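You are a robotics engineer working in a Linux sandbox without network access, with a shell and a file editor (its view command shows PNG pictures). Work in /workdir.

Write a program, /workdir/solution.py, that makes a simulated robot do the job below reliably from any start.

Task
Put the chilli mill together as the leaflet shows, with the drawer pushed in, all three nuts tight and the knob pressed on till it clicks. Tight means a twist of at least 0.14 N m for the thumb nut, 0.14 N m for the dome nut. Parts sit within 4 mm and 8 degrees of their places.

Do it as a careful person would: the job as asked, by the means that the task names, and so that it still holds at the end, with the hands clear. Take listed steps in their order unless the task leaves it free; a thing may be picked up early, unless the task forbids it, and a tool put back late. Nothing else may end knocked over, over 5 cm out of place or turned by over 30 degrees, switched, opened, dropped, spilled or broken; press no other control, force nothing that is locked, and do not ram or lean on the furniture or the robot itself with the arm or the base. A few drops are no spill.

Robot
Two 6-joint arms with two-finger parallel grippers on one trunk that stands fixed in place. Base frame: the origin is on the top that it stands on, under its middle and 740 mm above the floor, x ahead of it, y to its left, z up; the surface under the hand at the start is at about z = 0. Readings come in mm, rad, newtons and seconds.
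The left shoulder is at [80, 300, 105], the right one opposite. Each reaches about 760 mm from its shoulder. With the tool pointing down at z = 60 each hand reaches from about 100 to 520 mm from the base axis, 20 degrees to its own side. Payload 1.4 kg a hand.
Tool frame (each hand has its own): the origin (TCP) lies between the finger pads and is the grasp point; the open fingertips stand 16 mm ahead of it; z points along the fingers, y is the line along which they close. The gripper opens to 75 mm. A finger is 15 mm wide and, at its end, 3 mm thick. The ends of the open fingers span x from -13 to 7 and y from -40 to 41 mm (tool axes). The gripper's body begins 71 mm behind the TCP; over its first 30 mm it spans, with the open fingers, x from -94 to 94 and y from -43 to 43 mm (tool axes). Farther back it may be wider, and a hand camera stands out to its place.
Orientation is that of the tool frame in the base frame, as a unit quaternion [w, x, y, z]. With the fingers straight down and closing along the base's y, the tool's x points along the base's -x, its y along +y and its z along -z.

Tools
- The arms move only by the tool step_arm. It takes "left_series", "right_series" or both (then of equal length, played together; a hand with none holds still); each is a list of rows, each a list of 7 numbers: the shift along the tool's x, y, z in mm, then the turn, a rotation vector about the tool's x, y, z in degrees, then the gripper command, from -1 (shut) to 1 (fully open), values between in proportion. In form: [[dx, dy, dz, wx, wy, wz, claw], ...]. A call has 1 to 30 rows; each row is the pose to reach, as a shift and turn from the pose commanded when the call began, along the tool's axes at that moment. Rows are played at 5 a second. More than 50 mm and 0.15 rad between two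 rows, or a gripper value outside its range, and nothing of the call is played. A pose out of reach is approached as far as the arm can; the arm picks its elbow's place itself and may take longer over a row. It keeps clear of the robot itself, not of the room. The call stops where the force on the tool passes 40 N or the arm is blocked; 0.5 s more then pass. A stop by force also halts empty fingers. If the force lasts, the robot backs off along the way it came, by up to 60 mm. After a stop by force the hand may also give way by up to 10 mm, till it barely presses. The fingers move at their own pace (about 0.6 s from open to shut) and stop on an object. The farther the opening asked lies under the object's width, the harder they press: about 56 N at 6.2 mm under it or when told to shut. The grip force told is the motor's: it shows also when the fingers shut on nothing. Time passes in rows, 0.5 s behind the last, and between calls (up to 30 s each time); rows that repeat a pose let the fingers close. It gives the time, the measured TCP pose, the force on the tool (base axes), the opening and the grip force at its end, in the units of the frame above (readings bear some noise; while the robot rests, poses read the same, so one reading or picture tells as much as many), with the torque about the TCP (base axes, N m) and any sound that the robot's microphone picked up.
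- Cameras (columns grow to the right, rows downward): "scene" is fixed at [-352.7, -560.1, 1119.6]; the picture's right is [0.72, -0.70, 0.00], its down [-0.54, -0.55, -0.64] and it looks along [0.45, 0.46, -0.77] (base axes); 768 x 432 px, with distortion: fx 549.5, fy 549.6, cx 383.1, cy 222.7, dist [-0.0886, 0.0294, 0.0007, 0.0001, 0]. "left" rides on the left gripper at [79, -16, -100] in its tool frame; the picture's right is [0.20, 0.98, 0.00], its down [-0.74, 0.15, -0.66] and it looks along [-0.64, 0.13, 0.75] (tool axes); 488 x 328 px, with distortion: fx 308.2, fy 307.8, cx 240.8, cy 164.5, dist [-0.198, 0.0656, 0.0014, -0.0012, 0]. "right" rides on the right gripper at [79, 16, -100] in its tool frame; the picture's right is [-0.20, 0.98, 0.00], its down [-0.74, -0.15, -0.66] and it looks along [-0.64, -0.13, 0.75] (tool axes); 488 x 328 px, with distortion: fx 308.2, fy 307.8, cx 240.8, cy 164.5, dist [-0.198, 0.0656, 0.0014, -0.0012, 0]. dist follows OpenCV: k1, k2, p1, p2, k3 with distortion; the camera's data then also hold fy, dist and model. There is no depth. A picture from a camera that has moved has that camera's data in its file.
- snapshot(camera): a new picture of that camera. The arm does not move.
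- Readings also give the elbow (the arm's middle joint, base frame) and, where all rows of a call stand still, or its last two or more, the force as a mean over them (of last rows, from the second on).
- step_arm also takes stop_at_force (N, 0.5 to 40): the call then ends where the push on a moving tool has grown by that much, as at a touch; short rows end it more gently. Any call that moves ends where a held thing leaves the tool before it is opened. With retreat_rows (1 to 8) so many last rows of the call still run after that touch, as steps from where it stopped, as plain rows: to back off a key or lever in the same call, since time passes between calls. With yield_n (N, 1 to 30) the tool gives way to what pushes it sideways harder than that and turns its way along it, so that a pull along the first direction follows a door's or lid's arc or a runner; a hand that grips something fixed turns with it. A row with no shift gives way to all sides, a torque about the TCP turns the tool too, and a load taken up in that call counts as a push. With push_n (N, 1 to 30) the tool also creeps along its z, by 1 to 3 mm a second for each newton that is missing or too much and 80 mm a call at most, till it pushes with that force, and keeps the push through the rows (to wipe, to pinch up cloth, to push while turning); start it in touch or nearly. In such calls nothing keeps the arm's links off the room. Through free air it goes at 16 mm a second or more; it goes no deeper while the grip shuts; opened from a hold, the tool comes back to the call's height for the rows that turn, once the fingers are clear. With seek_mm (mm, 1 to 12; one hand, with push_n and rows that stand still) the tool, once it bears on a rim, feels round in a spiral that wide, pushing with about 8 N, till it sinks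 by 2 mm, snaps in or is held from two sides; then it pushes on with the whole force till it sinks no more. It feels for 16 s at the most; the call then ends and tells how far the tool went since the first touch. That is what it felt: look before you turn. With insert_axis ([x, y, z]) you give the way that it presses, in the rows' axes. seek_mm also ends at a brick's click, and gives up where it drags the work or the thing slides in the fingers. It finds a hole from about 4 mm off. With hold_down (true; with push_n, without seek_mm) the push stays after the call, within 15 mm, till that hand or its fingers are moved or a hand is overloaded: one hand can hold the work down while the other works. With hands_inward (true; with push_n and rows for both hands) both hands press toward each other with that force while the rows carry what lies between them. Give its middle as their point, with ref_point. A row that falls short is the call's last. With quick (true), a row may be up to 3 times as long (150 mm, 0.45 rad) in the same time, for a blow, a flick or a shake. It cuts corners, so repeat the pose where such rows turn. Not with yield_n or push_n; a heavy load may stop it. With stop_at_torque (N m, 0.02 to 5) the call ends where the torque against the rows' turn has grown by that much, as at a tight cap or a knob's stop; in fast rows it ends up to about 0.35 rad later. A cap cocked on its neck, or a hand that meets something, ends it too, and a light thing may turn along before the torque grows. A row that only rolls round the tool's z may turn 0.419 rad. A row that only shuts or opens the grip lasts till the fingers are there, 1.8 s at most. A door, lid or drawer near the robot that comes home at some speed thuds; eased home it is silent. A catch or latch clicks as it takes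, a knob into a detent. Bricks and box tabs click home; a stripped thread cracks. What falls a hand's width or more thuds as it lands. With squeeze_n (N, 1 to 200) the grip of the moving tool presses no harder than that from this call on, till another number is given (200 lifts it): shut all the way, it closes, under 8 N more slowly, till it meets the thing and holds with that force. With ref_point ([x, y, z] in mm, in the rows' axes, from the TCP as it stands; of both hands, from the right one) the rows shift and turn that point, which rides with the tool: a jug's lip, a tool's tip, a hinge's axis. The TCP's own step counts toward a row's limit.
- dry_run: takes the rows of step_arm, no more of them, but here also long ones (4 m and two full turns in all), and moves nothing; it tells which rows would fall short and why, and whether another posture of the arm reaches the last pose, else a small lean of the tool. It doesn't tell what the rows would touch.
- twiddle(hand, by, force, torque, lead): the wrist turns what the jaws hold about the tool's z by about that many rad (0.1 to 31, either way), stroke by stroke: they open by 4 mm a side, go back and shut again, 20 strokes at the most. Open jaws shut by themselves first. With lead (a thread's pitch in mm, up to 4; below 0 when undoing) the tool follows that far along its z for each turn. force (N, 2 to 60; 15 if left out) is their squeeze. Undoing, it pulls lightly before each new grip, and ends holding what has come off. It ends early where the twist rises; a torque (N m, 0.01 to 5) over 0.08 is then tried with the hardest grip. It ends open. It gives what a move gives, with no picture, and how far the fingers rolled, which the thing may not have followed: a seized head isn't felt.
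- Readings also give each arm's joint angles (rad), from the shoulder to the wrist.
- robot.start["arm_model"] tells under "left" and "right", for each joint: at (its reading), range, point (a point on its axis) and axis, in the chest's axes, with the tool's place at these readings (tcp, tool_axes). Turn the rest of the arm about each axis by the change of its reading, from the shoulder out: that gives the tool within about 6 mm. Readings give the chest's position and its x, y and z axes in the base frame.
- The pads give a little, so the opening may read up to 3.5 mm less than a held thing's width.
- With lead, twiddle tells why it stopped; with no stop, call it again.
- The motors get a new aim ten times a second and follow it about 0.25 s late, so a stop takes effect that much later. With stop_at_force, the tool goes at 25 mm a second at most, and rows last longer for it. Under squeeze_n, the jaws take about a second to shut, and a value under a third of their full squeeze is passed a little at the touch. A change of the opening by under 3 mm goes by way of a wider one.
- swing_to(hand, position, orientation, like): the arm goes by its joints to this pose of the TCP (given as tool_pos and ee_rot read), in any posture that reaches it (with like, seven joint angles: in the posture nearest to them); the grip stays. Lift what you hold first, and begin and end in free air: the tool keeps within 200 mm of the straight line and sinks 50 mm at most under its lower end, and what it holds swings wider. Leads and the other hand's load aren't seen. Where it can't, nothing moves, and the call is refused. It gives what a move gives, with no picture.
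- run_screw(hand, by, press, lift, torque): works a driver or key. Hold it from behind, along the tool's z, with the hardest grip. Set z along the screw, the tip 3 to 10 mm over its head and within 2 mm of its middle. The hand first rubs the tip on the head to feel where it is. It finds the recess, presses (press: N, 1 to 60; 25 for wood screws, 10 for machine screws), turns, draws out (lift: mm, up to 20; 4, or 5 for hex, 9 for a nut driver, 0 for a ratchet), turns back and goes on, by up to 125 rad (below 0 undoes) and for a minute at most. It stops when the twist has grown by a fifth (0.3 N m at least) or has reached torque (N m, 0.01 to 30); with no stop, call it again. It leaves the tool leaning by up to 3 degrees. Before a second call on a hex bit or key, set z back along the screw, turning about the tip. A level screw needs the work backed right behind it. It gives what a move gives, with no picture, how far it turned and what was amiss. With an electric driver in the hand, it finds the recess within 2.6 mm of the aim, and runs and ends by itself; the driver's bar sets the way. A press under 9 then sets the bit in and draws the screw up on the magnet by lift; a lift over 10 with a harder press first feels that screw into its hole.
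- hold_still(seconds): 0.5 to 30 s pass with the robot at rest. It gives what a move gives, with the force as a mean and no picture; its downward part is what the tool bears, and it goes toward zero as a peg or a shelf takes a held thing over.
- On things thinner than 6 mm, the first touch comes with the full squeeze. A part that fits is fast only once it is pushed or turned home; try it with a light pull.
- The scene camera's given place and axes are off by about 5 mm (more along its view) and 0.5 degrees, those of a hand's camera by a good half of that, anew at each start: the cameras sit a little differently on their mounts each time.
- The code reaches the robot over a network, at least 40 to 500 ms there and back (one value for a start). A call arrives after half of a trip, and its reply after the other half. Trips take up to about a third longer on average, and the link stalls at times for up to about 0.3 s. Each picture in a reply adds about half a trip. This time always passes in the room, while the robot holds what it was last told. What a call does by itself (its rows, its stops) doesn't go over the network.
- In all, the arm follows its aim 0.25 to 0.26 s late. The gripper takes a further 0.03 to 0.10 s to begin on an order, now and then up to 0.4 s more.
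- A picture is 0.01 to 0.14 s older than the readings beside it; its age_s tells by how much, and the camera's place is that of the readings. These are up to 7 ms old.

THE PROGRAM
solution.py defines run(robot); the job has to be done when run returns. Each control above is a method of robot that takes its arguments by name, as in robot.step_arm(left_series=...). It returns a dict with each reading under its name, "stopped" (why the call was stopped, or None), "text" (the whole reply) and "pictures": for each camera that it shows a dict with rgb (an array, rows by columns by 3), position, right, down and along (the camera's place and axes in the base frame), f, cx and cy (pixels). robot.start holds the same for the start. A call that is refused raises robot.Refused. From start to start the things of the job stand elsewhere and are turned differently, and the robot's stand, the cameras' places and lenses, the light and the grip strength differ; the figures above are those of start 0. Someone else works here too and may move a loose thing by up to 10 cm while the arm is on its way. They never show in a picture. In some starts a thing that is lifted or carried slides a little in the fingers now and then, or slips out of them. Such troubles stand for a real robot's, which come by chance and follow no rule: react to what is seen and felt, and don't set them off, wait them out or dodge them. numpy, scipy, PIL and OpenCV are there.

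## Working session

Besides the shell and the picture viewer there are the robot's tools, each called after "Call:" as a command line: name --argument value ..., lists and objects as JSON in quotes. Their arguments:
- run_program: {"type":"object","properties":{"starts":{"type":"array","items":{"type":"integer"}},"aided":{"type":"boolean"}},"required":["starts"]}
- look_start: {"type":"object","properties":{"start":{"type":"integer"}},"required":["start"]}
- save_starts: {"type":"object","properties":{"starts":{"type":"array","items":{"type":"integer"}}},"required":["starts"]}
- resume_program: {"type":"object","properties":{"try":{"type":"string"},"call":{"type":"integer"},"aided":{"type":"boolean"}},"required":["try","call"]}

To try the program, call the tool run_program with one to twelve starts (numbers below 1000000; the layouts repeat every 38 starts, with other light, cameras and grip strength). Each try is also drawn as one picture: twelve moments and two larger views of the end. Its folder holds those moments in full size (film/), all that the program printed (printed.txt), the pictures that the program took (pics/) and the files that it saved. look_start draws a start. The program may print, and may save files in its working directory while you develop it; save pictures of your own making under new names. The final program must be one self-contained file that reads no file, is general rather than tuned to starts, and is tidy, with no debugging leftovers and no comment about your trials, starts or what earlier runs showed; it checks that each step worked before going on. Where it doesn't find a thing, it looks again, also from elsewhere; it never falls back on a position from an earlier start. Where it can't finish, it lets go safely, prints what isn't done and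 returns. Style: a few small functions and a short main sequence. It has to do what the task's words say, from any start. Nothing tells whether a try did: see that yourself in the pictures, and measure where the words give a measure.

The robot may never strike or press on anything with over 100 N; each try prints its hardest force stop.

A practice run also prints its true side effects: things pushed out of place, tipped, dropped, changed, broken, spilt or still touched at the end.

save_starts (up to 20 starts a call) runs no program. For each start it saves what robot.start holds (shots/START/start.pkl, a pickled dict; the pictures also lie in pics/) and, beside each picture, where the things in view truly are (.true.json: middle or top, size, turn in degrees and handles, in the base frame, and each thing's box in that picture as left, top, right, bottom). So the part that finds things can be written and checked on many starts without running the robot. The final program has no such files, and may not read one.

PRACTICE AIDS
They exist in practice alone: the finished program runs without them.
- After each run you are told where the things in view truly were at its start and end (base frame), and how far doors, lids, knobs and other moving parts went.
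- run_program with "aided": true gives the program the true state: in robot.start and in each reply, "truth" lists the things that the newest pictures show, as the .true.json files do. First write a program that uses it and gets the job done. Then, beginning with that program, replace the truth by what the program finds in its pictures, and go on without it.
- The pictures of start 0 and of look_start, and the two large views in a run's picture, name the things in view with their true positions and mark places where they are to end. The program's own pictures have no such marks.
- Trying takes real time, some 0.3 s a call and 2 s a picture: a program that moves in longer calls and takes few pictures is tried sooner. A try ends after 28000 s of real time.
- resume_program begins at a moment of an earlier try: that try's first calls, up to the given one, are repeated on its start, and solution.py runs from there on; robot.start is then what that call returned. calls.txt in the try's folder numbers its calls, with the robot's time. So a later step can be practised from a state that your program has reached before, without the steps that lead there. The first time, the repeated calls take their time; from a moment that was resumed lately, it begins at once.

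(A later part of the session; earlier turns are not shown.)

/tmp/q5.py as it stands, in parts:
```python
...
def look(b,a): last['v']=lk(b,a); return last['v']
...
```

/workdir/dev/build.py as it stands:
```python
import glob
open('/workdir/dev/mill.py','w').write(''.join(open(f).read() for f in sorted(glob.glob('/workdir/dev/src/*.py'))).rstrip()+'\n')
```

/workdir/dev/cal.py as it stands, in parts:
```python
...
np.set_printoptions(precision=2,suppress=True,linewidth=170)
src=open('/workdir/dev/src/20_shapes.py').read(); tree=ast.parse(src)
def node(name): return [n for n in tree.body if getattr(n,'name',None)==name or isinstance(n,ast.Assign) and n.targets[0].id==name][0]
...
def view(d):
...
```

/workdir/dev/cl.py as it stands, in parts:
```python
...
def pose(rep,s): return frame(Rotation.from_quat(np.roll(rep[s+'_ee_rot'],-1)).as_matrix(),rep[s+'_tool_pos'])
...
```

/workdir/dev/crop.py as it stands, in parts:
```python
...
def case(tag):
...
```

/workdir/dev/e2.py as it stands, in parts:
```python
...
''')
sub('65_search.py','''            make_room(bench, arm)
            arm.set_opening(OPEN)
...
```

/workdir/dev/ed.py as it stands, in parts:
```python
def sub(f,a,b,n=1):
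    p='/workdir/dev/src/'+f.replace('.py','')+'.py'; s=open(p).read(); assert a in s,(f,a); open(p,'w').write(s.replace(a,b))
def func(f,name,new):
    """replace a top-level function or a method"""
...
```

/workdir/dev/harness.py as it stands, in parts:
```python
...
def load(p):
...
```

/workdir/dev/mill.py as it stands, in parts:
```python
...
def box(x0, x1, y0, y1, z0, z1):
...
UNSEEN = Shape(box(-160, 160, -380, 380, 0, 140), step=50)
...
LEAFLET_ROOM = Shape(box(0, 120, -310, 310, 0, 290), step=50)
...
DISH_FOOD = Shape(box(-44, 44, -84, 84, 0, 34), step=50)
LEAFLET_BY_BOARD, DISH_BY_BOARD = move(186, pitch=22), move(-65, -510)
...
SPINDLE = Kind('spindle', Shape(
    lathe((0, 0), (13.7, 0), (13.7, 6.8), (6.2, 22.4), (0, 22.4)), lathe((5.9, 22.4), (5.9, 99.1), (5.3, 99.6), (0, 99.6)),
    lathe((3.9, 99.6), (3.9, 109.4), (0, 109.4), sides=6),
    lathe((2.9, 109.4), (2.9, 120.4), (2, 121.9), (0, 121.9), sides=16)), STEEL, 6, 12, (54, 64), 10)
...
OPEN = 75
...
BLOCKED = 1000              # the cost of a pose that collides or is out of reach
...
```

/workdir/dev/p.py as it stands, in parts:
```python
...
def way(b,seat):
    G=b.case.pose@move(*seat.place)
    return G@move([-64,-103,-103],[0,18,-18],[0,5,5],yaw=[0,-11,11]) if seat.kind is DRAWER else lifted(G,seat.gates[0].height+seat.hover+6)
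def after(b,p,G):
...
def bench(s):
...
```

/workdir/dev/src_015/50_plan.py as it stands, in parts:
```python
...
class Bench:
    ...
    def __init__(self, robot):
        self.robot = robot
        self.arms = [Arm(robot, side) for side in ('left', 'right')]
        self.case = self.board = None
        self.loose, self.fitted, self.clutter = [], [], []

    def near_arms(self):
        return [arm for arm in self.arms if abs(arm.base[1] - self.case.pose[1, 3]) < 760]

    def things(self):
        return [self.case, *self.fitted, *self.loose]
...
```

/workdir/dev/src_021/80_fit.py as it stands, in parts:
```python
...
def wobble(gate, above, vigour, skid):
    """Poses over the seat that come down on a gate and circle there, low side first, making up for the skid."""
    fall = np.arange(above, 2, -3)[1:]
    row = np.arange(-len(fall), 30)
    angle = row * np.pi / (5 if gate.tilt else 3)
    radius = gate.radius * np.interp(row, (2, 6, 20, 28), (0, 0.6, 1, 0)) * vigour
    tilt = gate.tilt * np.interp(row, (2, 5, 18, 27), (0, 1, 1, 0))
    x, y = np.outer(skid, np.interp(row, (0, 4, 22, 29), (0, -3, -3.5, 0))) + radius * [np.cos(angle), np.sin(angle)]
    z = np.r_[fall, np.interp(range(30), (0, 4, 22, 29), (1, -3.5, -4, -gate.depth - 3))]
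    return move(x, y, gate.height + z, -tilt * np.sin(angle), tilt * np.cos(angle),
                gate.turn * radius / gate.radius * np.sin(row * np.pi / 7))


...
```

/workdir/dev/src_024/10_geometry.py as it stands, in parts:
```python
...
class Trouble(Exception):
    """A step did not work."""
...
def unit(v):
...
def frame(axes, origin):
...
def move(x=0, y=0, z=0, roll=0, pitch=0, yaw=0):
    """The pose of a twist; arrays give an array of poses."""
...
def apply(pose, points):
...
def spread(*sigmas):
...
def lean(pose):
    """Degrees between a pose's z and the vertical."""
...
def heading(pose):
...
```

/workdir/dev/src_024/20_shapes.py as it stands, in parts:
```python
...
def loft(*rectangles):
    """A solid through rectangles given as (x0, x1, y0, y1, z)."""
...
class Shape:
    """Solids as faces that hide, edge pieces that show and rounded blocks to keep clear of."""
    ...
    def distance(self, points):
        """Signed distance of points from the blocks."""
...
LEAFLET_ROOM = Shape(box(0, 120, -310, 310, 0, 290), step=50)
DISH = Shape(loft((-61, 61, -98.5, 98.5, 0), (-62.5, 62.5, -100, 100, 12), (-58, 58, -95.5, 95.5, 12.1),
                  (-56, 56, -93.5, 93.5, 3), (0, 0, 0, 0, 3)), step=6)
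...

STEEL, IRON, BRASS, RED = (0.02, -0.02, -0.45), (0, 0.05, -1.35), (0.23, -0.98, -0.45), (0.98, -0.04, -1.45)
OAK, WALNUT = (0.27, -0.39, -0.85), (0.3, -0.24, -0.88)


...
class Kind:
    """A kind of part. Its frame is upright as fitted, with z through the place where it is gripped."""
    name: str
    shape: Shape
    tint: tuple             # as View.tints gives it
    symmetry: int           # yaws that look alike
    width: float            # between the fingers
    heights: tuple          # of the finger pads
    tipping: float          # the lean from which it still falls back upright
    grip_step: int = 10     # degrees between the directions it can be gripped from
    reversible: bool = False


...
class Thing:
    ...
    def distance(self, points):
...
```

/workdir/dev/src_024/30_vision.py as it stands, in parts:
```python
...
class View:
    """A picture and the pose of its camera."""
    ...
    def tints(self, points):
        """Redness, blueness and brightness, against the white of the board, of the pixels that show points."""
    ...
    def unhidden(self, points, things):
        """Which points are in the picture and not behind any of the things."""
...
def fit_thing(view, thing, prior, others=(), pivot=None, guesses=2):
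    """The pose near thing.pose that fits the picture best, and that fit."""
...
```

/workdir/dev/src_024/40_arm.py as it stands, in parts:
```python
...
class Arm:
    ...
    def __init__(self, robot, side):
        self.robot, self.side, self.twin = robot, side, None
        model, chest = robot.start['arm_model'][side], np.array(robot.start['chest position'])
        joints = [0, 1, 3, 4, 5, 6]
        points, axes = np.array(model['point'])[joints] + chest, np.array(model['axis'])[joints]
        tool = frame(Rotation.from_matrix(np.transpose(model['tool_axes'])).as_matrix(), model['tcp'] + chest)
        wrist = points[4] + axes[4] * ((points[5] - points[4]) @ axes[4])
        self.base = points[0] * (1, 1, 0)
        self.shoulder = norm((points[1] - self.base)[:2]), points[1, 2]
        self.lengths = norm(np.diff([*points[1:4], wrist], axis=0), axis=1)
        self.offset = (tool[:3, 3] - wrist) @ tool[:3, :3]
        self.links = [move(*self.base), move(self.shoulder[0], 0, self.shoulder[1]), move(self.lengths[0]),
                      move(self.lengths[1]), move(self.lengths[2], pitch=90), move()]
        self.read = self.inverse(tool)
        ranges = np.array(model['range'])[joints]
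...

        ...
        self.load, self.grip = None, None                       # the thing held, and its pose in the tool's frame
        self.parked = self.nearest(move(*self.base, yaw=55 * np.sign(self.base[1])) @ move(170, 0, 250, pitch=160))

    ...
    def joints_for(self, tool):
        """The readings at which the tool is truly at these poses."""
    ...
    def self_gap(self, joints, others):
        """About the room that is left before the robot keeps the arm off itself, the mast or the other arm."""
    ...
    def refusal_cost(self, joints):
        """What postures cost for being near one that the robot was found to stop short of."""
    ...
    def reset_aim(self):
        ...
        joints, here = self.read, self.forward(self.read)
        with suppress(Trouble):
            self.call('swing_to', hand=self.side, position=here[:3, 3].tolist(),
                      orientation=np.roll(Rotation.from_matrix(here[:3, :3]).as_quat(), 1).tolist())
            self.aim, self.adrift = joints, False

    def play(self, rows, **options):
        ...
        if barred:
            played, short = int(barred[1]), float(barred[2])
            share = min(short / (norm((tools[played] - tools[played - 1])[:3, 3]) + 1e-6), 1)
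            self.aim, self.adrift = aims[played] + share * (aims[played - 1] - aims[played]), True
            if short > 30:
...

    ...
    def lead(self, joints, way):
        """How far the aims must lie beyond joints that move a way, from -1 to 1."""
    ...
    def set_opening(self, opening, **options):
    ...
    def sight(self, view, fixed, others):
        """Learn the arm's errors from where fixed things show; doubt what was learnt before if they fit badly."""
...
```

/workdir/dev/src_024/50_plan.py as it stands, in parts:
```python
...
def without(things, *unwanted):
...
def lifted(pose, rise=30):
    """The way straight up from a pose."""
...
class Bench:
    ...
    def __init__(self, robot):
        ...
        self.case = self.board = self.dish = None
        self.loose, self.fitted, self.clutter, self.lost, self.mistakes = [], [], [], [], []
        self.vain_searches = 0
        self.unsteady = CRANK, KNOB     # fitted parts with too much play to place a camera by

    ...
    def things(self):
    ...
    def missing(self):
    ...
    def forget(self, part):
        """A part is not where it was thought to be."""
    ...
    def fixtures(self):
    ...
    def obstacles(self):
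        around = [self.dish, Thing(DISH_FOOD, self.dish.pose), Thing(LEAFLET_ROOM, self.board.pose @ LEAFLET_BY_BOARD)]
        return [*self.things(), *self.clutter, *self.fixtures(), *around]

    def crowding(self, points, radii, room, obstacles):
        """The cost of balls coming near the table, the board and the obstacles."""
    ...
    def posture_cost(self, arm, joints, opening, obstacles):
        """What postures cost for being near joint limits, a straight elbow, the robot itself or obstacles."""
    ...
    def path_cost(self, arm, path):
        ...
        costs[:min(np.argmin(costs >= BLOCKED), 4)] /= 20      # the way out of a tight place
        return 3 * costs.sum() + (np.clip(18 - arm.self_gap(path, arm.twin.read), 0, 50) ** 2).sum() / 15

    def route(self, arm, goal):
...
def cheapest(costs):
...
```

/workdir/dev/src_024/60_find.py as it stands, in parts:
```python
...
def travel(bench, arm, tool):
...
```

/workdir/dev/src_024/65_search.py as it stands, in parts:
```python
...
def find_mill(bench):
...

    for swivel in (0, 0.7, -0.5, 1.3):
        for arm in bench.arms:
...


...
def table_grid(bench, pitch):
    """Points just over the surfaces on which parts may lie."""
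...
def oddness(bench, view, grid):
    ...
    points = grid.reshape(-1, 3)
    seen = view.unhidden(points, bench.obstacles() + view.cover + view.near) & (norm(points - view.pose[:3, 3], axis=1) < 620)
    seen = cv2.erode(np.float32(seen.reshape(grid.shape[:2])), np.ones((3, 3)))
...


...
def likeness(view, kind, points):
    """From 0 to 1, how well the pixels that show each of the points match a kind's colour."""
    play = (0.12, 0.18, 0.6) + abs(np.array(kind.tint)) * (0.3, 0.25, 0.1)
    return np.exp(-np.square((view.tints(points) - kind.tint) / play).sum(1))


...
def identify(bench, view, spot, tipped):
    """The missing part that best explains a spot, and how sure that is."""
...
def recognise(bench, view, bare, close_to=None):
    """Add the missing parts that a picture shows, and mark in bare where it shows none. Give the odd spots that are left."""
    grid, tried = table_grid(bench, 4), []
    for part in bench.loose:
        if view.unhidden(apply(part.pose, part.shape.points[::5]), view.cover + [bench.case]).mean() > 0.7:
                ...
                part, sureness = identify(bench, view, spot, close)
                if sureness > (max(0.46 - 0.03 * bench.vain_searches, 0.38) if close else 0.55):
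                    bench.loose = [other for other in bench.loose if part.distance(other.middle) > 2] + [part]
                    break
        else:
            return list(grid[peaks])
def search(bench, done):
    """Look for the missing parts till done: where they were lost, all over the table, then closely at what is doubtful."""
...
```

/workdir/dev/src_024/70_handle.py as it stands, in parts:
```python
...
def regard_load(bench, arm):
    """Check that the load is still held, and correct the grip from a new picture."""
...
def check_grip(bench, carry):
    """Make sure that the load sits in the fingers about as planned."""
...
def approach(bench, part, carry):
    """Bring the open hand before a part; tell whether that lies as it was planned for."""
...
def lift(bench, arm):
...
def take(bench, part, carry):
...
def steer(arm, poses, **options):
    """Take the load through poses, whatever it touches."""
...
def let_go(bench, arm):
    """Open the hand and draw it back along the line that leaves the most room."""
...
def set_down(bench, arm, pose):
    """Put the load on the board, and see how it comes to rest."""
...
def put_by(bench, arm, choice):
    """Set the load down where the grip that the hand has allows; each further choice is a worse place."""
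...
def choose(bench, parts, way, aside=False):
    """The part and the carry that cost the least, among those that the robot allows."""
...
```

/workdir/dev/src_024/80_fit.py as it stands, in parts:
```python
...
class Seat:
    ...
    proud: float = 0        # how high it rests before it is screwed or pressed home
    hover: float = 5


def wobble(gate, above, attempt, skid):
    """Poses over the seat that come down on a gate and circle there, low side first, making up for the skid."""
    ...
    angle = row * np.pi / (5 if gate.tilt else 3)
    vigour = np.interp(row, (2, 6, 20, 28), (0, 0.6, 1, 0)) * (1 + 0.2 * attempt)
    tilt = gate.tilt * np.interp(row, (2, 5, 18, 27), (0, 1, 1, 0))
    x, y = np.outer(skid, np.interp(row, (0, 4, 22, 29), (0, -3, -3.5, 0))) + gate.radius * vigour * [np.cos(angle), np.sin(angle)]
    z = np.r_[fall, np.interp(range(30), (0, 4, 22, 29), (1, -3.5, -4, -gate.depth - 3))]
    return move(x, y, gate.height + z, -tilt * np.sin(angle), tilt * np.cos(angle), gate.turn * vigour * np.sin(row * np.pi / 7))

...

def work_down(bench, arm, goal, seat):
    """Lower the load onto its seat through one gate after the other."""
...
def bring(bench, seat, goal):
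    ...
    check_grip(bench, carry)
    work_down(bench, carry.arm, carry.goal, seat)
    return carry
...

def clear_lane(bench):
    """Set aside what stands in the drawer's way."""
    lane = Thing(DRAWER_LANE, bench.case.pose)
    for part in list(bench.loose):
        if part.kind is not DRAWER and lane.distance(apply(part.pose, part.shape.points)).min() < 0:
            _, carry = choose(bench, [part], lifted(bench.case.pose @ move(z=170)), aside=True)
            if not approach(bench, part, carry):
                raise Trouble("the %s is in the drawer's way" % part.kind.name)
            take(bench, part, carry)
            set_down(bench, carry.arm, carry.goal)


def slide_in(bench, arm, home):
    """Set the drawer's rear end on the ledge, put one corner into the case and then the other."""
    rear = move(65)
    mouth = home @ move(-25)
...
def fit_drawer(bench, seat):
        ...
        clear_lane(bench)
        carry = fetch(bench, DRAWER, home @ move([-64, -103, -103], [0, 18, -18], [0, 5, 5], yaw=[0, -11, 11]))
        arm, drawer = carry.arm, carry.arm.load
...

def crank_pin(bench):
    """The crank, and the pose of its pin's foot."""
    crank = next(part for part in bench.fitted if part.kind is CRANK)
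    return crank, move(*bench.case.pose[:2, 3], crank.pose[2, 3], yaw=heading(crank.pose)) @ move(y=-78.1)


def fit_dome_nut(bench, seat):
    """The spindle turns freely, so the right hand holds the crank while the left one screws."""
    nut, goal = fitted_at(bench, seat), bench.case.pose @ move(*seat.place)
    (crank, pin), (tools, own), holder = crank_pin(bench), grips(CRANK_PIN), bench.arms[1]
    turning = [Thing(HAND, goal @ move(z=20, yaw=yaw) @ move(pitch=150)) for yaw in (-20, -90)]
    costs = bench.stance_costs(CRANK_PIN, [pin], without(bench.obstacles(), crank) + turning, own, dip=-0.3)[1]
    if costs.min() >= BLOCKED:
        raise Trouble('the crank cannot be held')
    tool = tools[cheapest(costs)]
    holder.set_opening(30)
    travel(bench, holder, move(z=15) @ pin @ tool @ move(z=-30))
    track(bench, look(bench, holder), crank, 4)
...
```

```bash
cd /workdir/dev; cat > /tmp/e1.py <<'EOF'
import sys; sys.path.insert(0,'/workdir/dev')
from ed import *
# wall
sub('20_shapes',"DISH = Shape(loft(","WALL = Shape(box(-500, 420, 612, 700, 0, 900), step=500)\nDISH = Shape(loft(")
sub('50_plan',"""        around = [self.dish, Thing(DISH_FOOD, self.dish.pose), Thing(LEAFLET_ROOM, self.board.pose @ LEAFLET_BY_BOARD)]
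""","""        around = [self.dish, Thing(DISH_FOOD, self.dish.pose), Thing(LEAFLET_ROOM, self.board.pose @ LEAFLET_BY_BOARD),
                  Thing(WALL, move(*self.board.pose[:2, 3]))]
""")
sub('65_search',"for swivel in (0, 0.7, -0.5, 1.3):","for swivel in (0, -0.5, 0.3):")
# parked pose
sub('40_arm',"move(*self.base, yaw=55 * np.sign(self.base[1])) @ move(170, 0, 250, pitch=160)","move(*self.base, yaw=30 * np.sign(self.base[1])) @ move(215, 0, 260, pitch=160)")
sub('40_arm',"""            share = min(short / (norm((tools[played] - tools[played - 1])[:3, 3]) + 1e-6), 1)
""","""            if 'other arm' not in reply['text'] or not self.twin.load:
                self.refusals.append((aims[played] - self.lead(aims[played], 0), short))
            share = min(short / (norm((tools[played] - tools[played - 1])[:3, 3]) + 1e-6), 1)
""")
EOF
python /tmp/e1.py; python build.py; grep -n "out of reach" /workdir/runs/024_*/out.txt | grep -v 024_start125 | cut -c1-210 | sed 's/.*024_start//; s/approached as far as the arm can//'
```

```text
114/out.txt:715:[655 1202s]   text: left hand out of reach, : row 1 (row 1: the arm would meet the robot's body; short by 6.0 mm and 0.035 rad)
114/out.txt:716:[657 1204s]   text: left hand out of reach, : row 1 (row 1: the arm would meet the robot's body; short by 9.0 mm and 0.017 rad)
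114/out.txt:717:[659 1206s]   text: left hand out of reach, : row 1 (row 1: the arm would meet the robot's body; short by 7.0 mm and 0.017 rad)
114/out.txt:718:[661 1207s]   text: left hand out of reach, : row 1 (row 1: the arm would meet the robot's body; short by 8.0 mm and 0.017 rad)
131/out.txt:1452:[820 2053s]   text: right hand out of reach, : row 25 (row 25: the arm would meet the other arm; short by 8.0 mm and 0.035 rad) | stops so
131/out.txt:1454:[822 2055s]   text: right hand out of reach, : row 1 (row 1: the arm would meet the other arm; short by 12.0 mm and 0.07 rad) | stops so f
131/out.txt:1456:[824 2058s]   text: right hand out of reach, : row 1 (row 1: the arm would meet the other arm; short by 10.0 mm and 0.052 rad) | stops so 
131/out.txt:1458:[826 2060s]   text: right hand out of reach, : row 1 (row 1: the arm would meet the other arm; short by 11.0 mm and 0.052 rad) | stops so 
131/out.txt:1460:[828 2062s]   text: right hand out of reach, : row 1 (row 1: the arm would meet the other arm; short by 11.0 mm and 0.052 rad) | stops so 
131/out.txt:1462:[830 2065s]   text: right hand out of reach, : row 1 (row 1: the arm would meet the other arm; short by 12.0 mm and 0.07 rad) | stops so f
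131/out.txt:1464:[832 2067s]   text: right hand out of reach, : row 1 (row 1: the arm would meet the other arm; short by 12.0 mm and 0.07 rad) | stops so f
131/out.txt:1466:[834 2069s]   text: right hand out of reach, : row 1 (row 1: the arm would meet the other arm; short by 12.0 mm and 0.07 rad) | stops so f
148/out.txt:458:[395 711s]   text: left hand out of reach, : row 5 (row 5: the arm would meet the other arm; short by 35.0 mm and 0.07 rad)
148/out.txt:459:[395 711s] TROUBLE a place is out of reach for the left arm
148/out.txt:460:[397 713s]   text: left hand out of reach, : row 2 (row 2: the arm would meet the other arm; short by 20.0 mm and 0.052 rad)
148/out.txt:461:[399 715s]   text: left hand out of reach, : row 1 (row 1: the arm would meet the other arm; short by 35.0 mm and 0.07 rad)
148/out.txt:462:[401 717s]   text: left hand out of reach, : row 2 (row 2: the arm would meet the other arm; short by 38.0 mm and 0.087 rad)
148/out.txt:463:[402 718s]   text: left hand out of reach, : row 1 (row 1: the arm would meet the other arm; short by 14.0 mm and 0.052 rad)
148/out.txt:464:[403 720s]   text: left hand out of reach, : row 1 (row 1: the arm would meet the other arm; short by 27.0 mm and 0.07 rad)
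148/out.txt:465:[404 721s]   text: left hand out of reach, : row 1 (row 1: the arm would meet the other arm; short by 27.0 mm and 0.07 rad)
148/out.txt:466:[405 722s]   text: left hand out of reach, : row 1 (row 1: the arm would meet the other arm; short by 26.0 mm and 0.07 rad)
148/out.txt:467:[406 723s]   text: left hand out of reach, : row 1 (row 1: the arm would meet the other arm; short by 27.0 mm and 0.07 rad)
148/out.txt:468:[407 724s]   text: left hand out of reach, : row 1 (row 1: the arm would meet the other arm; short by 28.0 mm and 0.07 rad)
148/out.txt:469:[408 725s]   text: left hand out of reach, : row 1 (row 1: the arm would meet the other arm; short by 27.0 mm and 0.07 rad)
148/out.txt:470:[409 727s]   text: left hand out of reach, : row 1 (row 1: the arm would meet the other arm; short by 26.0 mm and 0.07 rad)
148/out.txt:471:[410 728s]   text: left hand out of reach, : row 1 (row 1: the arm would meet the other arm; short by 12.0 mm and 0.07 rad) | heard: thud
148/out.txt:472:[411 730s]   text: left hand out of reach, : row 1 (row 1: the arm would meet the other arm; short by 12.0 mm and 0.07 rad)
148/out.txt:473:[412 731s]   text: left hand out of reach, : row 1 (row 1: the arm would meet the other arm; short by 25.0 mm and 0.07 rad)
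148/out.txt:474:[413 732s]   text: left hand out of reach, : row 1 (row 1: the arm would meet the other arm; short by 36.0 mm and 0.07 rad)
148/out.txt:475:[413 732s] TROUBLE in recover a place is out of reach for the left arm
```

```bash
cd /workdir/dev; cat > /tmp/e2.py <<'EOF'
import sys; sys.path.insert(0,'/workdir/dev')
from ed import *
sub('40_arm',"""            if 'other arm' not in reply['text'] or not self.twin.load:
                self.refusals.append((aims[played] - self.lead(aims[played], 0), short))
""","""            self.refusals.append((aims[played] - self.lead(aims[played], 0), short))
""")
sub('50_plan',"""        return 3 * costs.sum() + (np.clip(18 - arm.self_gap(path, arm.twin.read), 0, 50) ** 2).sum() / 15
""","""        return (3 * costs + np.clip(18 - arm.self_gap(path, arm.twin.read), 0, 50) ** 2 / 15 + arm.refusal_cost(path) / 2).sum()
""")
sub('70_handle',"""                with suppress(Trouble):
                    lift(bench, arm)
                    put_by(bench, arm, choice)
""","""                with suppress(Trouble):
                    lift(bench, arm)
                with suppress(Trouble):
                    put_by(bench, arm, choice)
""")
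sub('80_fit',"home @ move([-64, -103, -103], [0, 18, -18], [0, 5, 5], yaw=[0, -11, 11]))","home @ move([-64, -103, -103, -104], [0, 18, -18, 0], [0, 5, 5, 20], yaw=[0, -11, 11, 0]))")
EOF
python /tmp/e2.py; python build.py; sed -i 's/G@move(\[-64,-103,-103\],\[0,18,-18\],\[0,5,5\],yaw=\[0,-11,11\])/G@move([-64,-103,-103,-104],[0,18,-18,0],[0,5,5,20],yaw=[0,-11,11,0])/' p.py
export OPENBLAS_NUM_THREADS=1
(python /tmp/pall.py /workdir/dev $(seq 0 18) > /tmp/pa1.txt 2>&1 &) ; timeout 560 python /tmp/pall.py /workdir/dev $(seq 19 37) > /tmp/pa2.txt 2>&1; cat /tmp/pa1.txt /tmp/pa2.txt | cut -c1-260
```

```text
0 awer l5/15 l0/15 | ndle l0/22 | ring r4/45 | pper r0/37 |  nut l1/45 [l8/30] | lid l0/30 | ring l0/29 | rank r0/30 | knob r0/30
1 ndle l0/15 | ring r4/45 | pper r1/37 |  nut l0/22 [l8/37] |  nut r1/37 [r8/37] | lid l0/30 | ring l0/29 | rank r0/30 |  nut r0/30 [l7/52] | knob r0/30
2 awer l5/15 l0/15 | ndle l0/22 | ring l4/45 | pper r0/37 |  nut l0/22 [l8/30] |  nut r0/22 [r8/30] | lid l0/30 | ring r2/67 | rank l3/37 |  nut r1/30 [l7/45] | knob r0/30
3 awer l0/15 | ndle l0/22 | ring l13/7 r4/45 | pper r0/37 |  nut l0/22 [l8/30] |  nut r0/22 [r8/30] | lid l0/30 | ring l0/30 | rank r0/30 |  nut l0/30 [l7/45] | knob r0/30
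4 awer l1/7 | ndle l0/15 | ring l4/45 | pper l0/37 |  nut l0/22 [l7/30] |  nut l0/15 [r8/37] | lid l0/22 | ring l6/14 l0/22 | rank l11/37 l0/30 |  nut l0/30 [l7/45] | knob l0/30
5 awer l0/15 | ndle l0/22 | ring l4/45 | pper r0/30 |  nut r0/15 [l8/30] | lid r0/30 | ring r0/22 | rank l6/7 r1/30 |  nut l6/37 [l7/52] | knob r0/30
6 awer l1/7 | ndle l0/15 | ring l4/45 | pper r1/45 |  nut l0/22 [l7/30] |  nut r0/22 [r8/37] | lid l0/22 | ring l0/22 | rank r6/7 l0/30 |  nut r0/37 [l7/52] | knob r0/30
7 awer l4/7 | ndle l0/22 | ring r4/45 | pper r0/37 |  nut r1/30 [l8/30] |  nut r1/30 [r8/30] | lid l0/30 | ring l0/30 | rank r1/30 |  nut r0/30 [l7/45] | knob r0/30
8 awer l0/15 | ndle l0/22 | ring r5/45 | pper r0/37 |  nut l0/22 [l8/30] |  nut r0/22 [r8/30] | lid l0/30 | ring l0/29 | rank r1/37 |  nut r5/7 r0/30 [l7/45] | knob r0/30
9 awer l5/7 | ndle l0/22 | ring r7/45 | pper r0/37 |  nut r2/22 [l8/30] |  nut r0/22 [r8/30] | lid r0/30 | ring l0/30 | rank r0/30 |  nut l0/29 [l7/45] | knob r0/30
10 awer l5/15 l0/15 | ndle l0/15 | ring l6/30 | pper l0/30 |  nut l1/45 [l7/30] |  nut r0/22 [r8/37] | lid l0/22 | ring l0/22 | rank r2/45 |  nut l0/30 [l7/45] | knob r0/37
11 awer l0/15 | ndle l0/22 | ring r4/45 | pper r0/37 |  nut r20/37 l1/37 [l8/30] |  nut r0/22 [r8/30] | lid l0/30 | ring r0/30 | rank r1/30 |  nut r0/29 [l7/45] | knob r3/37
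12 awer l5/15 l0/15 | ndle l0/30 | ring l7/45 | pper r0/30 |  nut r1/15 [l8/37] |  nut r0/22 [r7/30] | lid r1/45 | ring r0/22 | rank r1/30 | knob r0/30
13 awer l1/7 | ndle l0/15 | ring l6/30 | pper l0/30 |  nut l1/45 [l7/30] |  nut r0/22 [r8/37] | lid l0/22 | ring l0/22 | rank r6/7 l0/30 |  nut r9/0 l0/30 [l7/45] | knob l0/30
14 awer l0/15 | ndle l0/15 | ring l4/45 | pper l0/30 |  nut l1/45 [l7/30] |  nut l1/7 [r8/37] | lid l0/22 | ring l0/22 | rank r5/7 l0/30 |  nut l0/30 [l7/45] | knob r0/37
15 awer l5/15 l0/15 | ndle l0/22 | ring r9/22 r4/45 | pper r0/37 |  nut l0/29 [l8/30] |  nut r0/22 [r8/30] | lid r2/45 | ring l0/30 | rank r0/30 |  nut r0/30 [l7/45] | knob r0/30
16 awer l0/15 | ndle l0/30 | ring r5/45 | pper r0/30 |  nut r0/15 [l8/37] |  nut r0/22 [r7/30] | lid r0/22 | ring r0/22 | rank r1/22 |  nut r13/7 r0/30 [r7/45] | knob r0/30
17 awer l5/15 l0/15 | ndle l0/30 | ring l7/45 | pper r0/30 |  nut r0/15 [l8/37] |  nut r0/15 [r7/30] | lid r0/22 | ring l0/37 | rank r5/7 r0/30 |  nut r0/29 [r7/45] | knob r6/74
18 awer l0/15 | ndle l0/30 | ring r9/0 r4/45 | pper r0/30 |  nut r0/14 [l8/37] |  nut r0/22 [r7/30] | lid r0/22 | ring r0/22 | rank r5/7 r0/30 |  nut r0/29 [r7/45] | knob r0/30
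19 awer l0/15 | ndle l0/22 | ring l9/7 r4/45 | pper r0/37 |  nut r1/30 [l8/30] |  nut r0/22 [r8/30] | lid l0/30 | ring l0/30 | rank r0/30 |  nut r4/37 [l7/45] | knob r0/30
20 awer l0/15 | ndle l0/15 | ring l11/45 l4/45 | pper r1/45 |  nut l1/37 [l7/30] |  nut l0/14 [r8/37] | lid l0/30 | ring l0/22 | rank l5/0 l0/30 |  nut r0/37 [l7/52] | knob r0/30
21 awer l5/15 l0/15 | ndle l0/15 | ring l7/30 | pper r1/45 |  nut l0/22 [l7/30] |  nut r0/22 [r8/37] | lid l0/22 | rank l5/7 l0/30 |  nut l0/30 [l7/45] | knob l0/30
22 awer l0/15 | ndle l0/22 | ring r4/45 | pper r0/37 |  nut r18/82 r1/52 [l8/30] |  nut r0/22 [r8/30] | lid l0/30 | ring l0/30 | rank l6/22 l0/30 |  nut r0/30 [l7/45]
23 awer l1/7 | ndle l0/15 | ring r7/45 | pper l0/37 |  nut l0/22 [l7/30] |  nut r0/22 [r8/37] | lid l0/22 | ring l0/22 | rank r1/45 |  nut l0/30 [l7/45] | knob l0/30
24 awer l0/15 | ndle l0/15 | ring l4/45 | pper l1/37 |  nut l6/74 [l7/30] |  nut r0/22 [r8/37] | lid l0/22 | ring l0/22 | rank r1/37 |  nut r7/30 l0/30 [l7/52] | knob r0/30
25 awer r0/15 | ndle l0/22 | ring l4/45 | pper r0/37 |  nut r1/29 [l8/30] |  nut r0/22 [r8/30] | lid l0/30 | ring l0/30 | rank r5/0 r0/30 |  nut r0/30 [l7/45] | knob r0/30
26 awer l0/15 | ndle l0/30 | ring l9/7 r4/45 | pper r0/30 |  nut r0/15 [l8/37] |  nut r0/22 [r7/30] | lid r0/22 | ring r0/30 | rank r0/30 |  nut r0/30 [r7/45] | knob r0/30
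27 awer l9/37 l3/7 | ring l4/45 | pper l0/30 |  nut l0/7 [l9/7] |  nut l0/7 [l6/30] | lid l0/22 | ring l0/22 | rank l2/30 |  nut l0/29 [l6/45] | knob l0/30
28 awer l5/15 l0/15 | ndle l0/30 | ring l13/15 l4/45 | pper l0/30 |  nut l0/15 [l6/15] |  nut l0/22 [l7/30] | lid l0/22 | ring l0/22 | rank r11/37 l1/30 |  nut l0/30 [l7/45] | knob l0/30
29 awer l5/15 l0/15 | ndle l0/22 | ring l4/45 | pper r0/37 |  nut l0/22 [l8/30] |  nut r0/15 [r8/30] | lid r2/37 | ring l0/30 | rank l0/30 |  nut r0/30 [l7/45] | knob r0/30
30 awer l5/7 l0/15 | ndle l0/22 | ring r7/45 | pper r0/30 |  nut r1/22 [l8/30] |  nut r0/14 [r7/37] | lid r0/30 | ring l0/30 | rank r6/15 r0/30 |  nut r0/30 [l7/52] | knob r0/30
31 awer l5/15 l0/15 | ndle l0/22 | ring l9/7 l4/45 | pper r0/37 |  nut r12/22 l0/22 [l8/30] |  nut r0/22 [r8/30] | lid l0/30 | ring r2/52 | rank r5/7 r0/30 |  nut r18/82 r0/30 [l7/45] | knob r0/30
32 awer l2/7 | ndle l0/22 | ring r4/45 | pper r0/37 |  nut r1/30 [l8/30] |  nut r0/22 [r8/30] | lid l0/30 | ring l0/30 | rank r12/22 r0/30 |  nut r0/30 [l7/45] | knob r0/30
33 awer l5/15 l0/15 | ndle l0/30 | ring l7/45 | pper r0/29 |  nut r0/15 [l8/37] |  nut r0/22 [r7/30] | lid r0/22 | ring r0/30 | rank r3/30 |  nut r0/30 [r7/45] | knob r0/29
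34 awer l5/15 l0/15 | ndle l0/15 | ring l7/30 | pper l0/30 |  nut l0/22 [l7/30] |  nut l0/15 [r8/37] | lid l0/22 | ring l0/22 | rank r1/45 |  nut l0/30 [l7/45] | knob l0/30
35 awer l0/15 | ndle l0/15 | ring l4/45 | pper l1/37 |  nut r5/0 l0/22 [l7/30] |  nut l0/14 [r8/37] | lid r1/45 | ring l0/22 | rank r1/45 |  nut l1/37 [l7/45] | knob l5/67
36 awer l5/7 l0/15 | ndle l0/30 | ring r14/22 r4/45 | pper r0/30 |  nut l0/22 [l8/37] |  nut r0/22 [r7/30] | lid l1/37 | ring l1/37 | rank l1/37 |  nut r0/30 [r7/45] | knob r0/30
37 awer l6/15 l1/7 | ndle l0/15 | ring l11/7 l6/45 | pper l0/30 |  nut l0/7 [l6/30] |  nut l0/7 [r8/52] | lid l0/22 | ring l0/22 | rank r6/37 l1/37 |  nut l0/30 [l7/45] | knob l0/30
```

```bash
ls -lt /tmp/*.py /workdir/dev/*.py | head -12; grep -l "78.1" /tmp/*.py | head; cat $(ls -t $(grep -l "78.1" /tmp/*.py) | head -1)
```

```text
-rw-r--r-- 1 agent agent   1663 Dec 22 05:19 /workdir/dev/p.py
-rw-r--r-- 1 agent agent 106139 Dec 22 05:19 /workdir/dev/mill.py
-rw-r--r-- 1 agent agent   1103 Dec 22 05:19 /tmp/e2.py
-rw-r--r-- 1 agent agent   1172 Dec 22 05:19 /tmp/e1.py
-rw-r--r-- 1 agent agent   1398 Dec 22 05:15 /tmp/q5.py
-rw-r--r-- 1 agent agent    911 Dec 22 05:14 /tmp/q4.py
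-rw-r--r-- 1 agent agent   1083 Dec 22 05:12 /tmp/q3.py
-rw-r--r-- 1 agent agent    758 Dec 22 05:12 /workdir/dev/again.py
-rw-r--r-- 1 agent agent 105861 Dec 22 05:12 /tmp/mill_024.py
-rw-r--r-- 1 agent agent    811 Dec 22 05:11 /tmp/q2.py
-rw-r--r-- 1 agent agent   1023 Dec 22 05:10 /tmp/q.py
-rw-r--r-- 1 agent agent    675 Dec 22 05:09 /tmp/w.py
/tmp/mill_024.py
/tmp/mill_new.py
/tmp/p.py
/tmp/q5.py
import sys; sys.path.insert(0,'/workdir/dev')
from again import *
import copy
np.set_printoptions(precision=1,suppress=True)
lk=mill.look; last={}
def look(b,a): last['v']=lk(b,a); return last['v']
mill.look=look
al=mill.align
def align(b,arm,pose,within):
    al(b,arm,pose,within); v=last['v']; T={t['name']:t for t in R.L[R.n][2]['truth']}
    crank,pin=crank_pin(b); hub=move(*b.case.pose[:2,3],crank.pose[2,3])
    if 'mill crank' not in T: print(' no crank'); return
    c=T['mill crank']; k=T['crank knob']; tp=np.array(c['centre'][:2])+40.6*np.array([np.cos(np.radians(c['yaw'])),np.sin(np.radians(c['yaw']))]); true=tp-k['centre'][:2]
    kn=arm.load.middle[:2]; out=[]
    for pr in (spread(1.5,1.5,1.5,2,2,6),spread(.7,.7,.7,1,1,6),spread(.3,.3,.3,.3,.3,6)):
        pose,fit=max((fit_thing(v,Thing(CRANK.shape,hub@move(yaw=heading(crank.pose)+t),CRANK),pr,without(b.things(),crank),hub) for t in (0,-15,15,-30,30)),key=lambda o:o[1].evidence)
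        p=apply(pose,np.array([[0,-78.1,25.9]]))[0]; out+=[p[:2]-kn-true,'z%.1f s%d l%d'%(p[2]-b.case.pose[2,3],100*fit.support,fit.length)]
    print(run,R.n,arm.side[0],'old',pin[:2,3]-kn-true,'new',*out,flush=True)
mill.align=align
for s in (114,117,120,122,128,137,139,146,148,150):
  for ck in ['10']+(['10_910','10_1025'] if s==148 else []):
    run='024_%d'%s; b,R,(f,seat)=at(run,ck)
    try: f(b,seat)
    except (Stop,Trouble): pass
```

```bash
cd /workdir/dev; cat > /tmp/e3.py <<'EOF'
import sys; sys.path.insert(0,'/workdir/dev')
from ed import *
# colours
sub('20_shapes',"""STEEL, IRON, BRASS, RED = (0.02, -0.02, -0.45), (0, 0.05, -1.35), (0.23, -0.98, -0.45), (0.98, -0.04, -1.45)
OAK, WALNUT = (0.27, -0.39, -0.85), (0.3, -0.24, -0.88)
""","""# Colours as View.tints gives them, and how far they vary.
STEEL = (0.02, -0.02, -0.45), (0.125, 0.185, 0.8)
IRON = (0, 0.05, -1.35), (0.12, 0.19, 0.74)
BRASS = (0.27, -1.0, -0.6), (0.2, 0.43, 1.0)
RED = (0.98, -0.04, -1.45), (0.41, 0.19, 0.75)
OAK = (0.27, -0.39, -0.85), (0.2, 0.28, 0.69)
WALNUT = (0.3, -0.24, -0.88), (0.21, 0.24, 0.69)
""")
sub('20_shapes',"    tint: tuple             # as View.tints gives it\n","    colour: tuple\n")
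sub('65_search',"""    play = (0.12, 0.18, 0.6) + abs(np.array(kind.tint)) * (0.3, 0.25, 0.1)
    return np.exp(-np.square((view.tints(points) - kind.tint) / play).sum(1))
""","""    mean, play = kind.colour
    return np.exp(-np.square((view.tints(points) - mean) / play).sum(1))
""")
# hints
sub('50_plan',"""        self.loose, self.fitted, self.clutter, self.lost, self.mistakes = [], [], [], [], []
        self.vain_searches = 0
""","""        self.loose, self.fitted, self.clutter = [], [], []
        self.lost = []                  # parts that are gone from where they were, till they are found again
        self.mistakes = []              # all parts that were ever gone from where they were thought to be
        self.hints = []                 # what may be parts, during a search
        self.vain_looks = 0             # since a part was last picked up; they make the search less choosy
""")
sub('50_plan',"return [*self.things(), *self.clutter, *self.fixtures(), *around]","return [*self.things(), *self.clutter, *self.hints, *self.fixtures(), *around]")
sub('65_search',"view.unhidden(points, bench.obstacles() + view.cover + view.near) & (norm(points - view.pose[:3, 3], axis=1) < 620)",
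 "view.unhidden(points, without(bench.obstacles(), *bench.hints) + view.cover + view.near)\n    seen &= norm(points - view.pose[:3, 3], axis=1) < 620")
sub('65_search',"    grid, tried = table_grid(bench, 4), []\n","    grid, tried, hints = table_grid(bench, 4), [], list(bench.hints)\n")
sub('65_search',"""                if sureness > (max(0.46 - 0.03 * bench.vain_searches, 0.38) if close else 0.55):
                    bench.loose = [other for other in bench.loose if part.distance(other.middle) > 2] + [part]
                    break
""","""                if sureness > 0.44 and not any(hint.kind is part.kind and norm(hint.middle - part.middle) < 8 for hint in hints):
                    bench.hints.append(part)
""")
EOF
echo
```

```text
(no output)
```

```bash
cd /workdir/dev; python - <<'EOF'
s=open('/tmp/e3.py').read()
i=s.index("sub('65_search',\"\"\"                if sureness > (max")
s=s[:i]+'''
sub('65_search',"""                part, sureness = identify(bench, view, spot, close)
                if sureness > (max(0.46 - 0.03 * bench.vain_searches, 0.38) if close else 0.55):
                    bench.loose = [other for other in bench.loose if part.distance(other.middle) > 2] + [part]
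                    break
""","""                needed = max(0.46 - 0.03 * bench.vain_looks, 0.36) if close else 0.55
                if admit(bench, *identify(bench, view, spot, close), needed, hints):
                    break
""")
sub('65_search',"""def recognise(bench""",\'\'\'def admit(bench, part, sureness, needed, hints):
    """Count a match as found if it is sure enough or bears out one of the hints; a fair one becomes a hint."""
    fair = sureness > 0.44
    if sureness > needed or fair and any(hint.kind is part.kind and norm(hint.middle - part.middle) < 8 for hint in hints):
        bench.loose = [other for other in bench.loose if part.distance(other.middle) > 2] + [part]
        bench.hints = [hint for hint in bench.hints if hint.kind in bench.missing() and part.distance(hint.middle) > 10]
        return True
    if fair:
        bench.hints.append(part)
    return False


def recognise(bench\'\'\')
sub('65_search',"""        bench.vain_searches = 0 if done() else bench.vain_searches + 1
        if done():
            return [spot for _, spot in doubts]
    return []
""","""        if done():
            break
        bench.vain_looks += 1
    bench.hints = []
    return [spot for _, spot in doubts] if done() else []
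""")
sub('65_search',"""    if support > max(0.4 - 0.02 * bench.vain_searches, 0.32):
        part.pose, part.vetted = pose, True
    else:
""","""    if support > max(0.4 - 0.025 * bench.vain_looks, 0.28):
        part.pose, part.vetted = pose, True
    else:
        bench.vain_looks += 1
""")
func('60_find','close_look',\'\'\'
def close_look(bench, point, used=()):
    """A picture of a point from near by, if possible from another side than the views used so far."""
    azimuth, tilt = np.meshgrid(np.arange(0, 360, 20), (-15, 0, 15, 30))
    tools = move(*point, yaw=azimuth.ravel()) @ move(pitch=180 - tilt.ravel()) @ move(z=np.array([[-75], [-120], [-165]]))
    tools, obstacles, costs = tools.reshape(-1, 4, 4), bench.obstacles(), []
    solid = [thing for thing in obstacles if thing.distance(point) > 3]
    if SPINDLE in bench.missing():      # it is tall and may stand anywhere
        obstacles.append(Thing(UNSEEN, bench.board.pose))
    for arm in bench.arms:
        joints, rays = arm.joints_for(tools), (tools @ arm.mount)[:, :3, 3] - point
        cost = bench.posture_cost(arm, joints, OPEN, obstacles) + 0.5 * abs(joints - arm.read).max(1) + norm(rays, axis=1) / 40
        cost += np.minimum(bench.crowding(point + np.linspace(0.15, 0.8, 8)[:, None] * rays[:, None], 4, 10, solid), 10)
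        cost += sum(np.interp(unit(rays) @ unit(view.pose[:3, 3] - point), (0.5, 0.9, 1), (0, 2.4, 15)) for view in used)
        costs.append(cost + 4 * abs(unit(rays)[:, 2] - 0.7) + BLOCKED * bool(arm.load))
    side, best = cheapest(np.array(costs))
    if costs[side][best] >= BLOCKED:
        raise Trouble('a place cannot be looked at')
    arm = bench.arms[side]
    arm.set_opening(OPEN)
    travel(bench, arm, tools[best])
    return look(bench, arm)
\'\'\')
sub('70_handle',"""        let_go(bench, arm)
        part.vetted = False
        raise Trouble('the fingers do not close""","""        bench.forget(part)
        let_go(bench, arm)
        raise Trouble('the fingers do not close""")
sub('70_handle',"""    check_grip(bench, carry)


def align""","""    check_grip(bench, carry)
    bench.vain_looks = 0


def align""")
sub('50_plan',"cost = fee + first.min() + min(second, 60 + lean(rest) / 5)","cost = fee + first.min() + min(second, 60 + lean(rest) / 5) + norm((held - part.pose)[:3, 3]) / 200")
'''
open('/tmp/e3.py','w').write(s)
EOF
python /tmp/e3.py && python build.py && python lint.py; grep -n "def recognise" -A26 src/65_search.py
```

```text
undefined set()
unused ['run', 'run']
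2117 lines; longest 152
189:def recognise(bench, view, bare, close_to=None):
190-    """Add the missing parts that a picture shows, and mark in bare where it shows none. Give the odd spots that are left."""
191-    grid, tried, hints = table_grid(bench, 4), [], list(bench.hints)
192-    for part in bench.loose:
193-        if view.unhidden(apply(part.pose, part.shape.points[::5]), view.cover + [bench.case]).mean() > 0.7:
194-            track(bench, view, part, 4)
195-    ignore_known(bench, view)
196-    while True:
197-        odd = oddness(bench, view, grid)
198-        bare |= odd < 0.02
199-        odd = np.nan_to_num(odd) * ~bare
200-        peaks = (odd > 0.1) & (odd >= maximum_filter(odd, 13))
201-        for spot in [*grid[peaks][np.argsort(-odd[peaks])], *[close_to] * (close_to is not None)]:
202-            if all(norm(spot - other) > 20 for other in tried):
203-                tried.append(spot)
204-                close = close_to is not None and norm(spot - close_to) < 60
205-                needed = max(0.46 - 0.03 * bench.vain_looks, 0.36) if close else 0.55
206-                if admit(bench, *identify(bench, view, spot, close), needed, hints):
207-                    break
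208-        else:
209-            return list(grid[peaks])
210-
211-
212-def search(bench, done):
213-    """Look for the missing parts till done: where they were lost, all over the table, then closely at what is doubtful."""
214-    def examine(point, looks):
215-        used = []
```

```bash
cd /workdir/dev; cat > /tmp/e4.py <<'EOF'
import sys; sys.path.insert(0,'/workdir/dev')
from ed import *
sub('70_handle',"""        bench.forget(part)
        let_go(bench, arm)
        raise Trouble('the fingers do not close""","""        let_go(bench, arm)
        bench.forget(part)
        raise Trouble('the fingers do not close""")
sub('80_fit',"""    hover: float = 5

""","""    hover: float = 5
    sight: object = None    # finds in a picture a seat that can move

""")
sub('80_fit',"""    vigour = np.interp(row, (2, 6, 20, 28), (0, 0.6, 1, 0)) * (1 + 0.2 * attempt)
""","""    vigour = np.interp(row, (2, 6, 20, 28), (0, 0.6, 1, 0))
    radius = gate.radius * vigour * (1 + 0.2 * attempt)
    turn = gate.turn * vigour * (1 + 0.7 * min(attempt, 2.4))
""")
sub('80_fit',"+ gate.radius * vigour * [np.cos(angle), np.sin(angle)]","+ radius * [np.cos(angle), np.sin(angle)]")
sub('80_fit',"gate.turn * vigour * np.sin(row * np.pi / 7))","turn * np.sin(row * np.pi / 7))")
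func('80_fit','work_down','''
def work_down(bench, carry, seat):
    """Lower the load onto its seat through one gate after the other."""
    def height():
        return (inv(carry.goal) @ arm.load.pose)[2, 3]

    arm = carry.arm
    for gate, below in zip(seat.gates, [*(gate.height for gate in seat.gates[1:]), seat.proud]):
        first = gate is seat.gates[0]
        if not gate.way:
            align(bench, arm, carry.goal @ move(z=gate.height + 6), 2)
            continue
        for attempt in range(7):
            if height() < gate.height - np.clip((gate.height - below) / 2, 2.3, 5):
                break
            if attempt == 6:
                raise Trouble('the %s does not go down' % seat.kind.name)
            if seat.sight:
                align(bench, arm, carry.goal @ move(z=gate.height + seat.hover + 2), 3)
                carry.goal = frame(carry.goal[:3, :3], seat.sight(bench, look(bench, arm))[:3, 3])
            if attempt or first or height() > gate.height + 12:
                align(bench, arm, carry.goal @ move(z=gate.height + (seat.hover if first else 4)), 1)
            skid = (arm.skid(arm.load.pose[:3, 3]) @ carry.goal[:3, :3])[:2]
            steer(arm, carry.goal @ gate.way(gate, height() - gate.height, attempt, skid))
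            regard_load(bench, arm)
''')
sub('80_fit',"work_down(bench, carry.arm, carry.goal, seat)","work_down(bench, carry, seat)")
func('80_fit','clear_lane','''
def clear_lane(bench):
    """Set aside what stands in the drawer's way."""
    lane = Thing(DRAWER_LANE, bench.case.pose)
    for _ in range(10):
        parts = [part for part in bench.loose if part.kind is not DRAWER and lane.distance(apply(part.pose, part.shape.points)).min() < 0]
        if not parts:
            return
        part, carry = choose(bench, parts, lifted(bench.case.pose @ move(z=170)), aside=True)
        if approach(bench, part, carry):
            take(bench, part, carry)
            set_down(bench, carry.arm, carry.goal)
        search(bench, lambda: part.kind not in bench.missing())
    raise Trouble("the drawer's way is not free")
''')
func('80_fit','crank_pin','''
def crank_pin(bench):
    """The crank, and the seat of the knob on its pin."""
    crank = next(part for part in bench.fitted if part.kind is CRANK)
    x, y, _ = apply(crank.pose, np.array([(0, -PIN_RADIUS, 25.9)]))[0]
    return crank, move(x, y, bench.case.pose[2, 3] + CRANK_HEIGHT + 5.9, yaw=heading(crank.pose))


def sight_crank(bench, view):
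    """Correct from a picture the pose of the crank, which turns at a touch; give the seat on its pin."""
    crank, hub, best = crank_pin(bench)[0], bench.case.pose @ move(z=CRANK_HEIGHT), 2
    for turn, guess in zip(TURNS, move(*hub[:3, 3], yaw=heading(crank.pose) + TURNS)):
        pose, fit = fit_thing(view, Thing(CRANK.shape, guess), spread(1.5, 1.5, 1.5, 2, 2, 6), without(bench.things(), crank), hub)
        if fit.evidence - abs(turn) / 30 > best:
            best, crank.pose = fit.evidence - abs(turn) / 30, pose
    return crank_pin(bench)[1]
''')
EOF
grep -n "CRANK_PIN\|crank_pin\|78.1\|164.3" src/*.py
```

```text
src/20_shapes.py:184:    lathe((4.9, 5.41), (3.9, 5.41), (3.9, 25.1), (2.9, 25.9), (0, 25.9), at=(0, -78.1, 0), sides=16)), STEEL, 1, 21.6, (8, 9.5), 45)
src/20_shapes.py:188:CRANK_PIN = Kind('crank pin', Shape(lathe((0, 5), (3.9, 5), (3.9, 26), (0, 26))), STEEL, 36, 7.8, (17, 19), 0)
src/80_fit.py:276:def crank_pin(bench):
src/80_fit.py:279:    return crank, move(*bench.case.pose[:2, 3], crank.pose[2, 3], yaw=heading(crank.pose)) @ move(y=-78.1)
src/80_fit.py:285:    (crank, pin), (tools, own), holder = crank_pin(bench), grips(CRANK_PIN), bench.arms[1]
src/80_fit.py:287:    costs = bench.stance_costs(CRANK_PIN, [pin], without(bench.obstacles(), crank) + turning, own, dip=-0.3)[1]
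src/80_fit.py:294:    holder.settle(holder.line(crank_pin(bench)[1] @ tool))
src/80_fit.py:324:    crank, axis = crank_pin(bench)[0], bench.case.pose
src/80_fit.py:341:    goal = crank_pin(bench)[1] @ move(z=5.4)
src/90_main.py:12:    (fit_part, Seat(CRANK, (0, 0, 164.3), (Gate(23.6, wobble, 3, depth=10), Gate(11.1, wobble, 2.5, 2, 12, 11),
src/90_main.py:15:    (fit_knob, Seat(KNOB, (0, -78.1, 170.7), (Gate(20.5, wobble, 3.5, depth=12),))),
```

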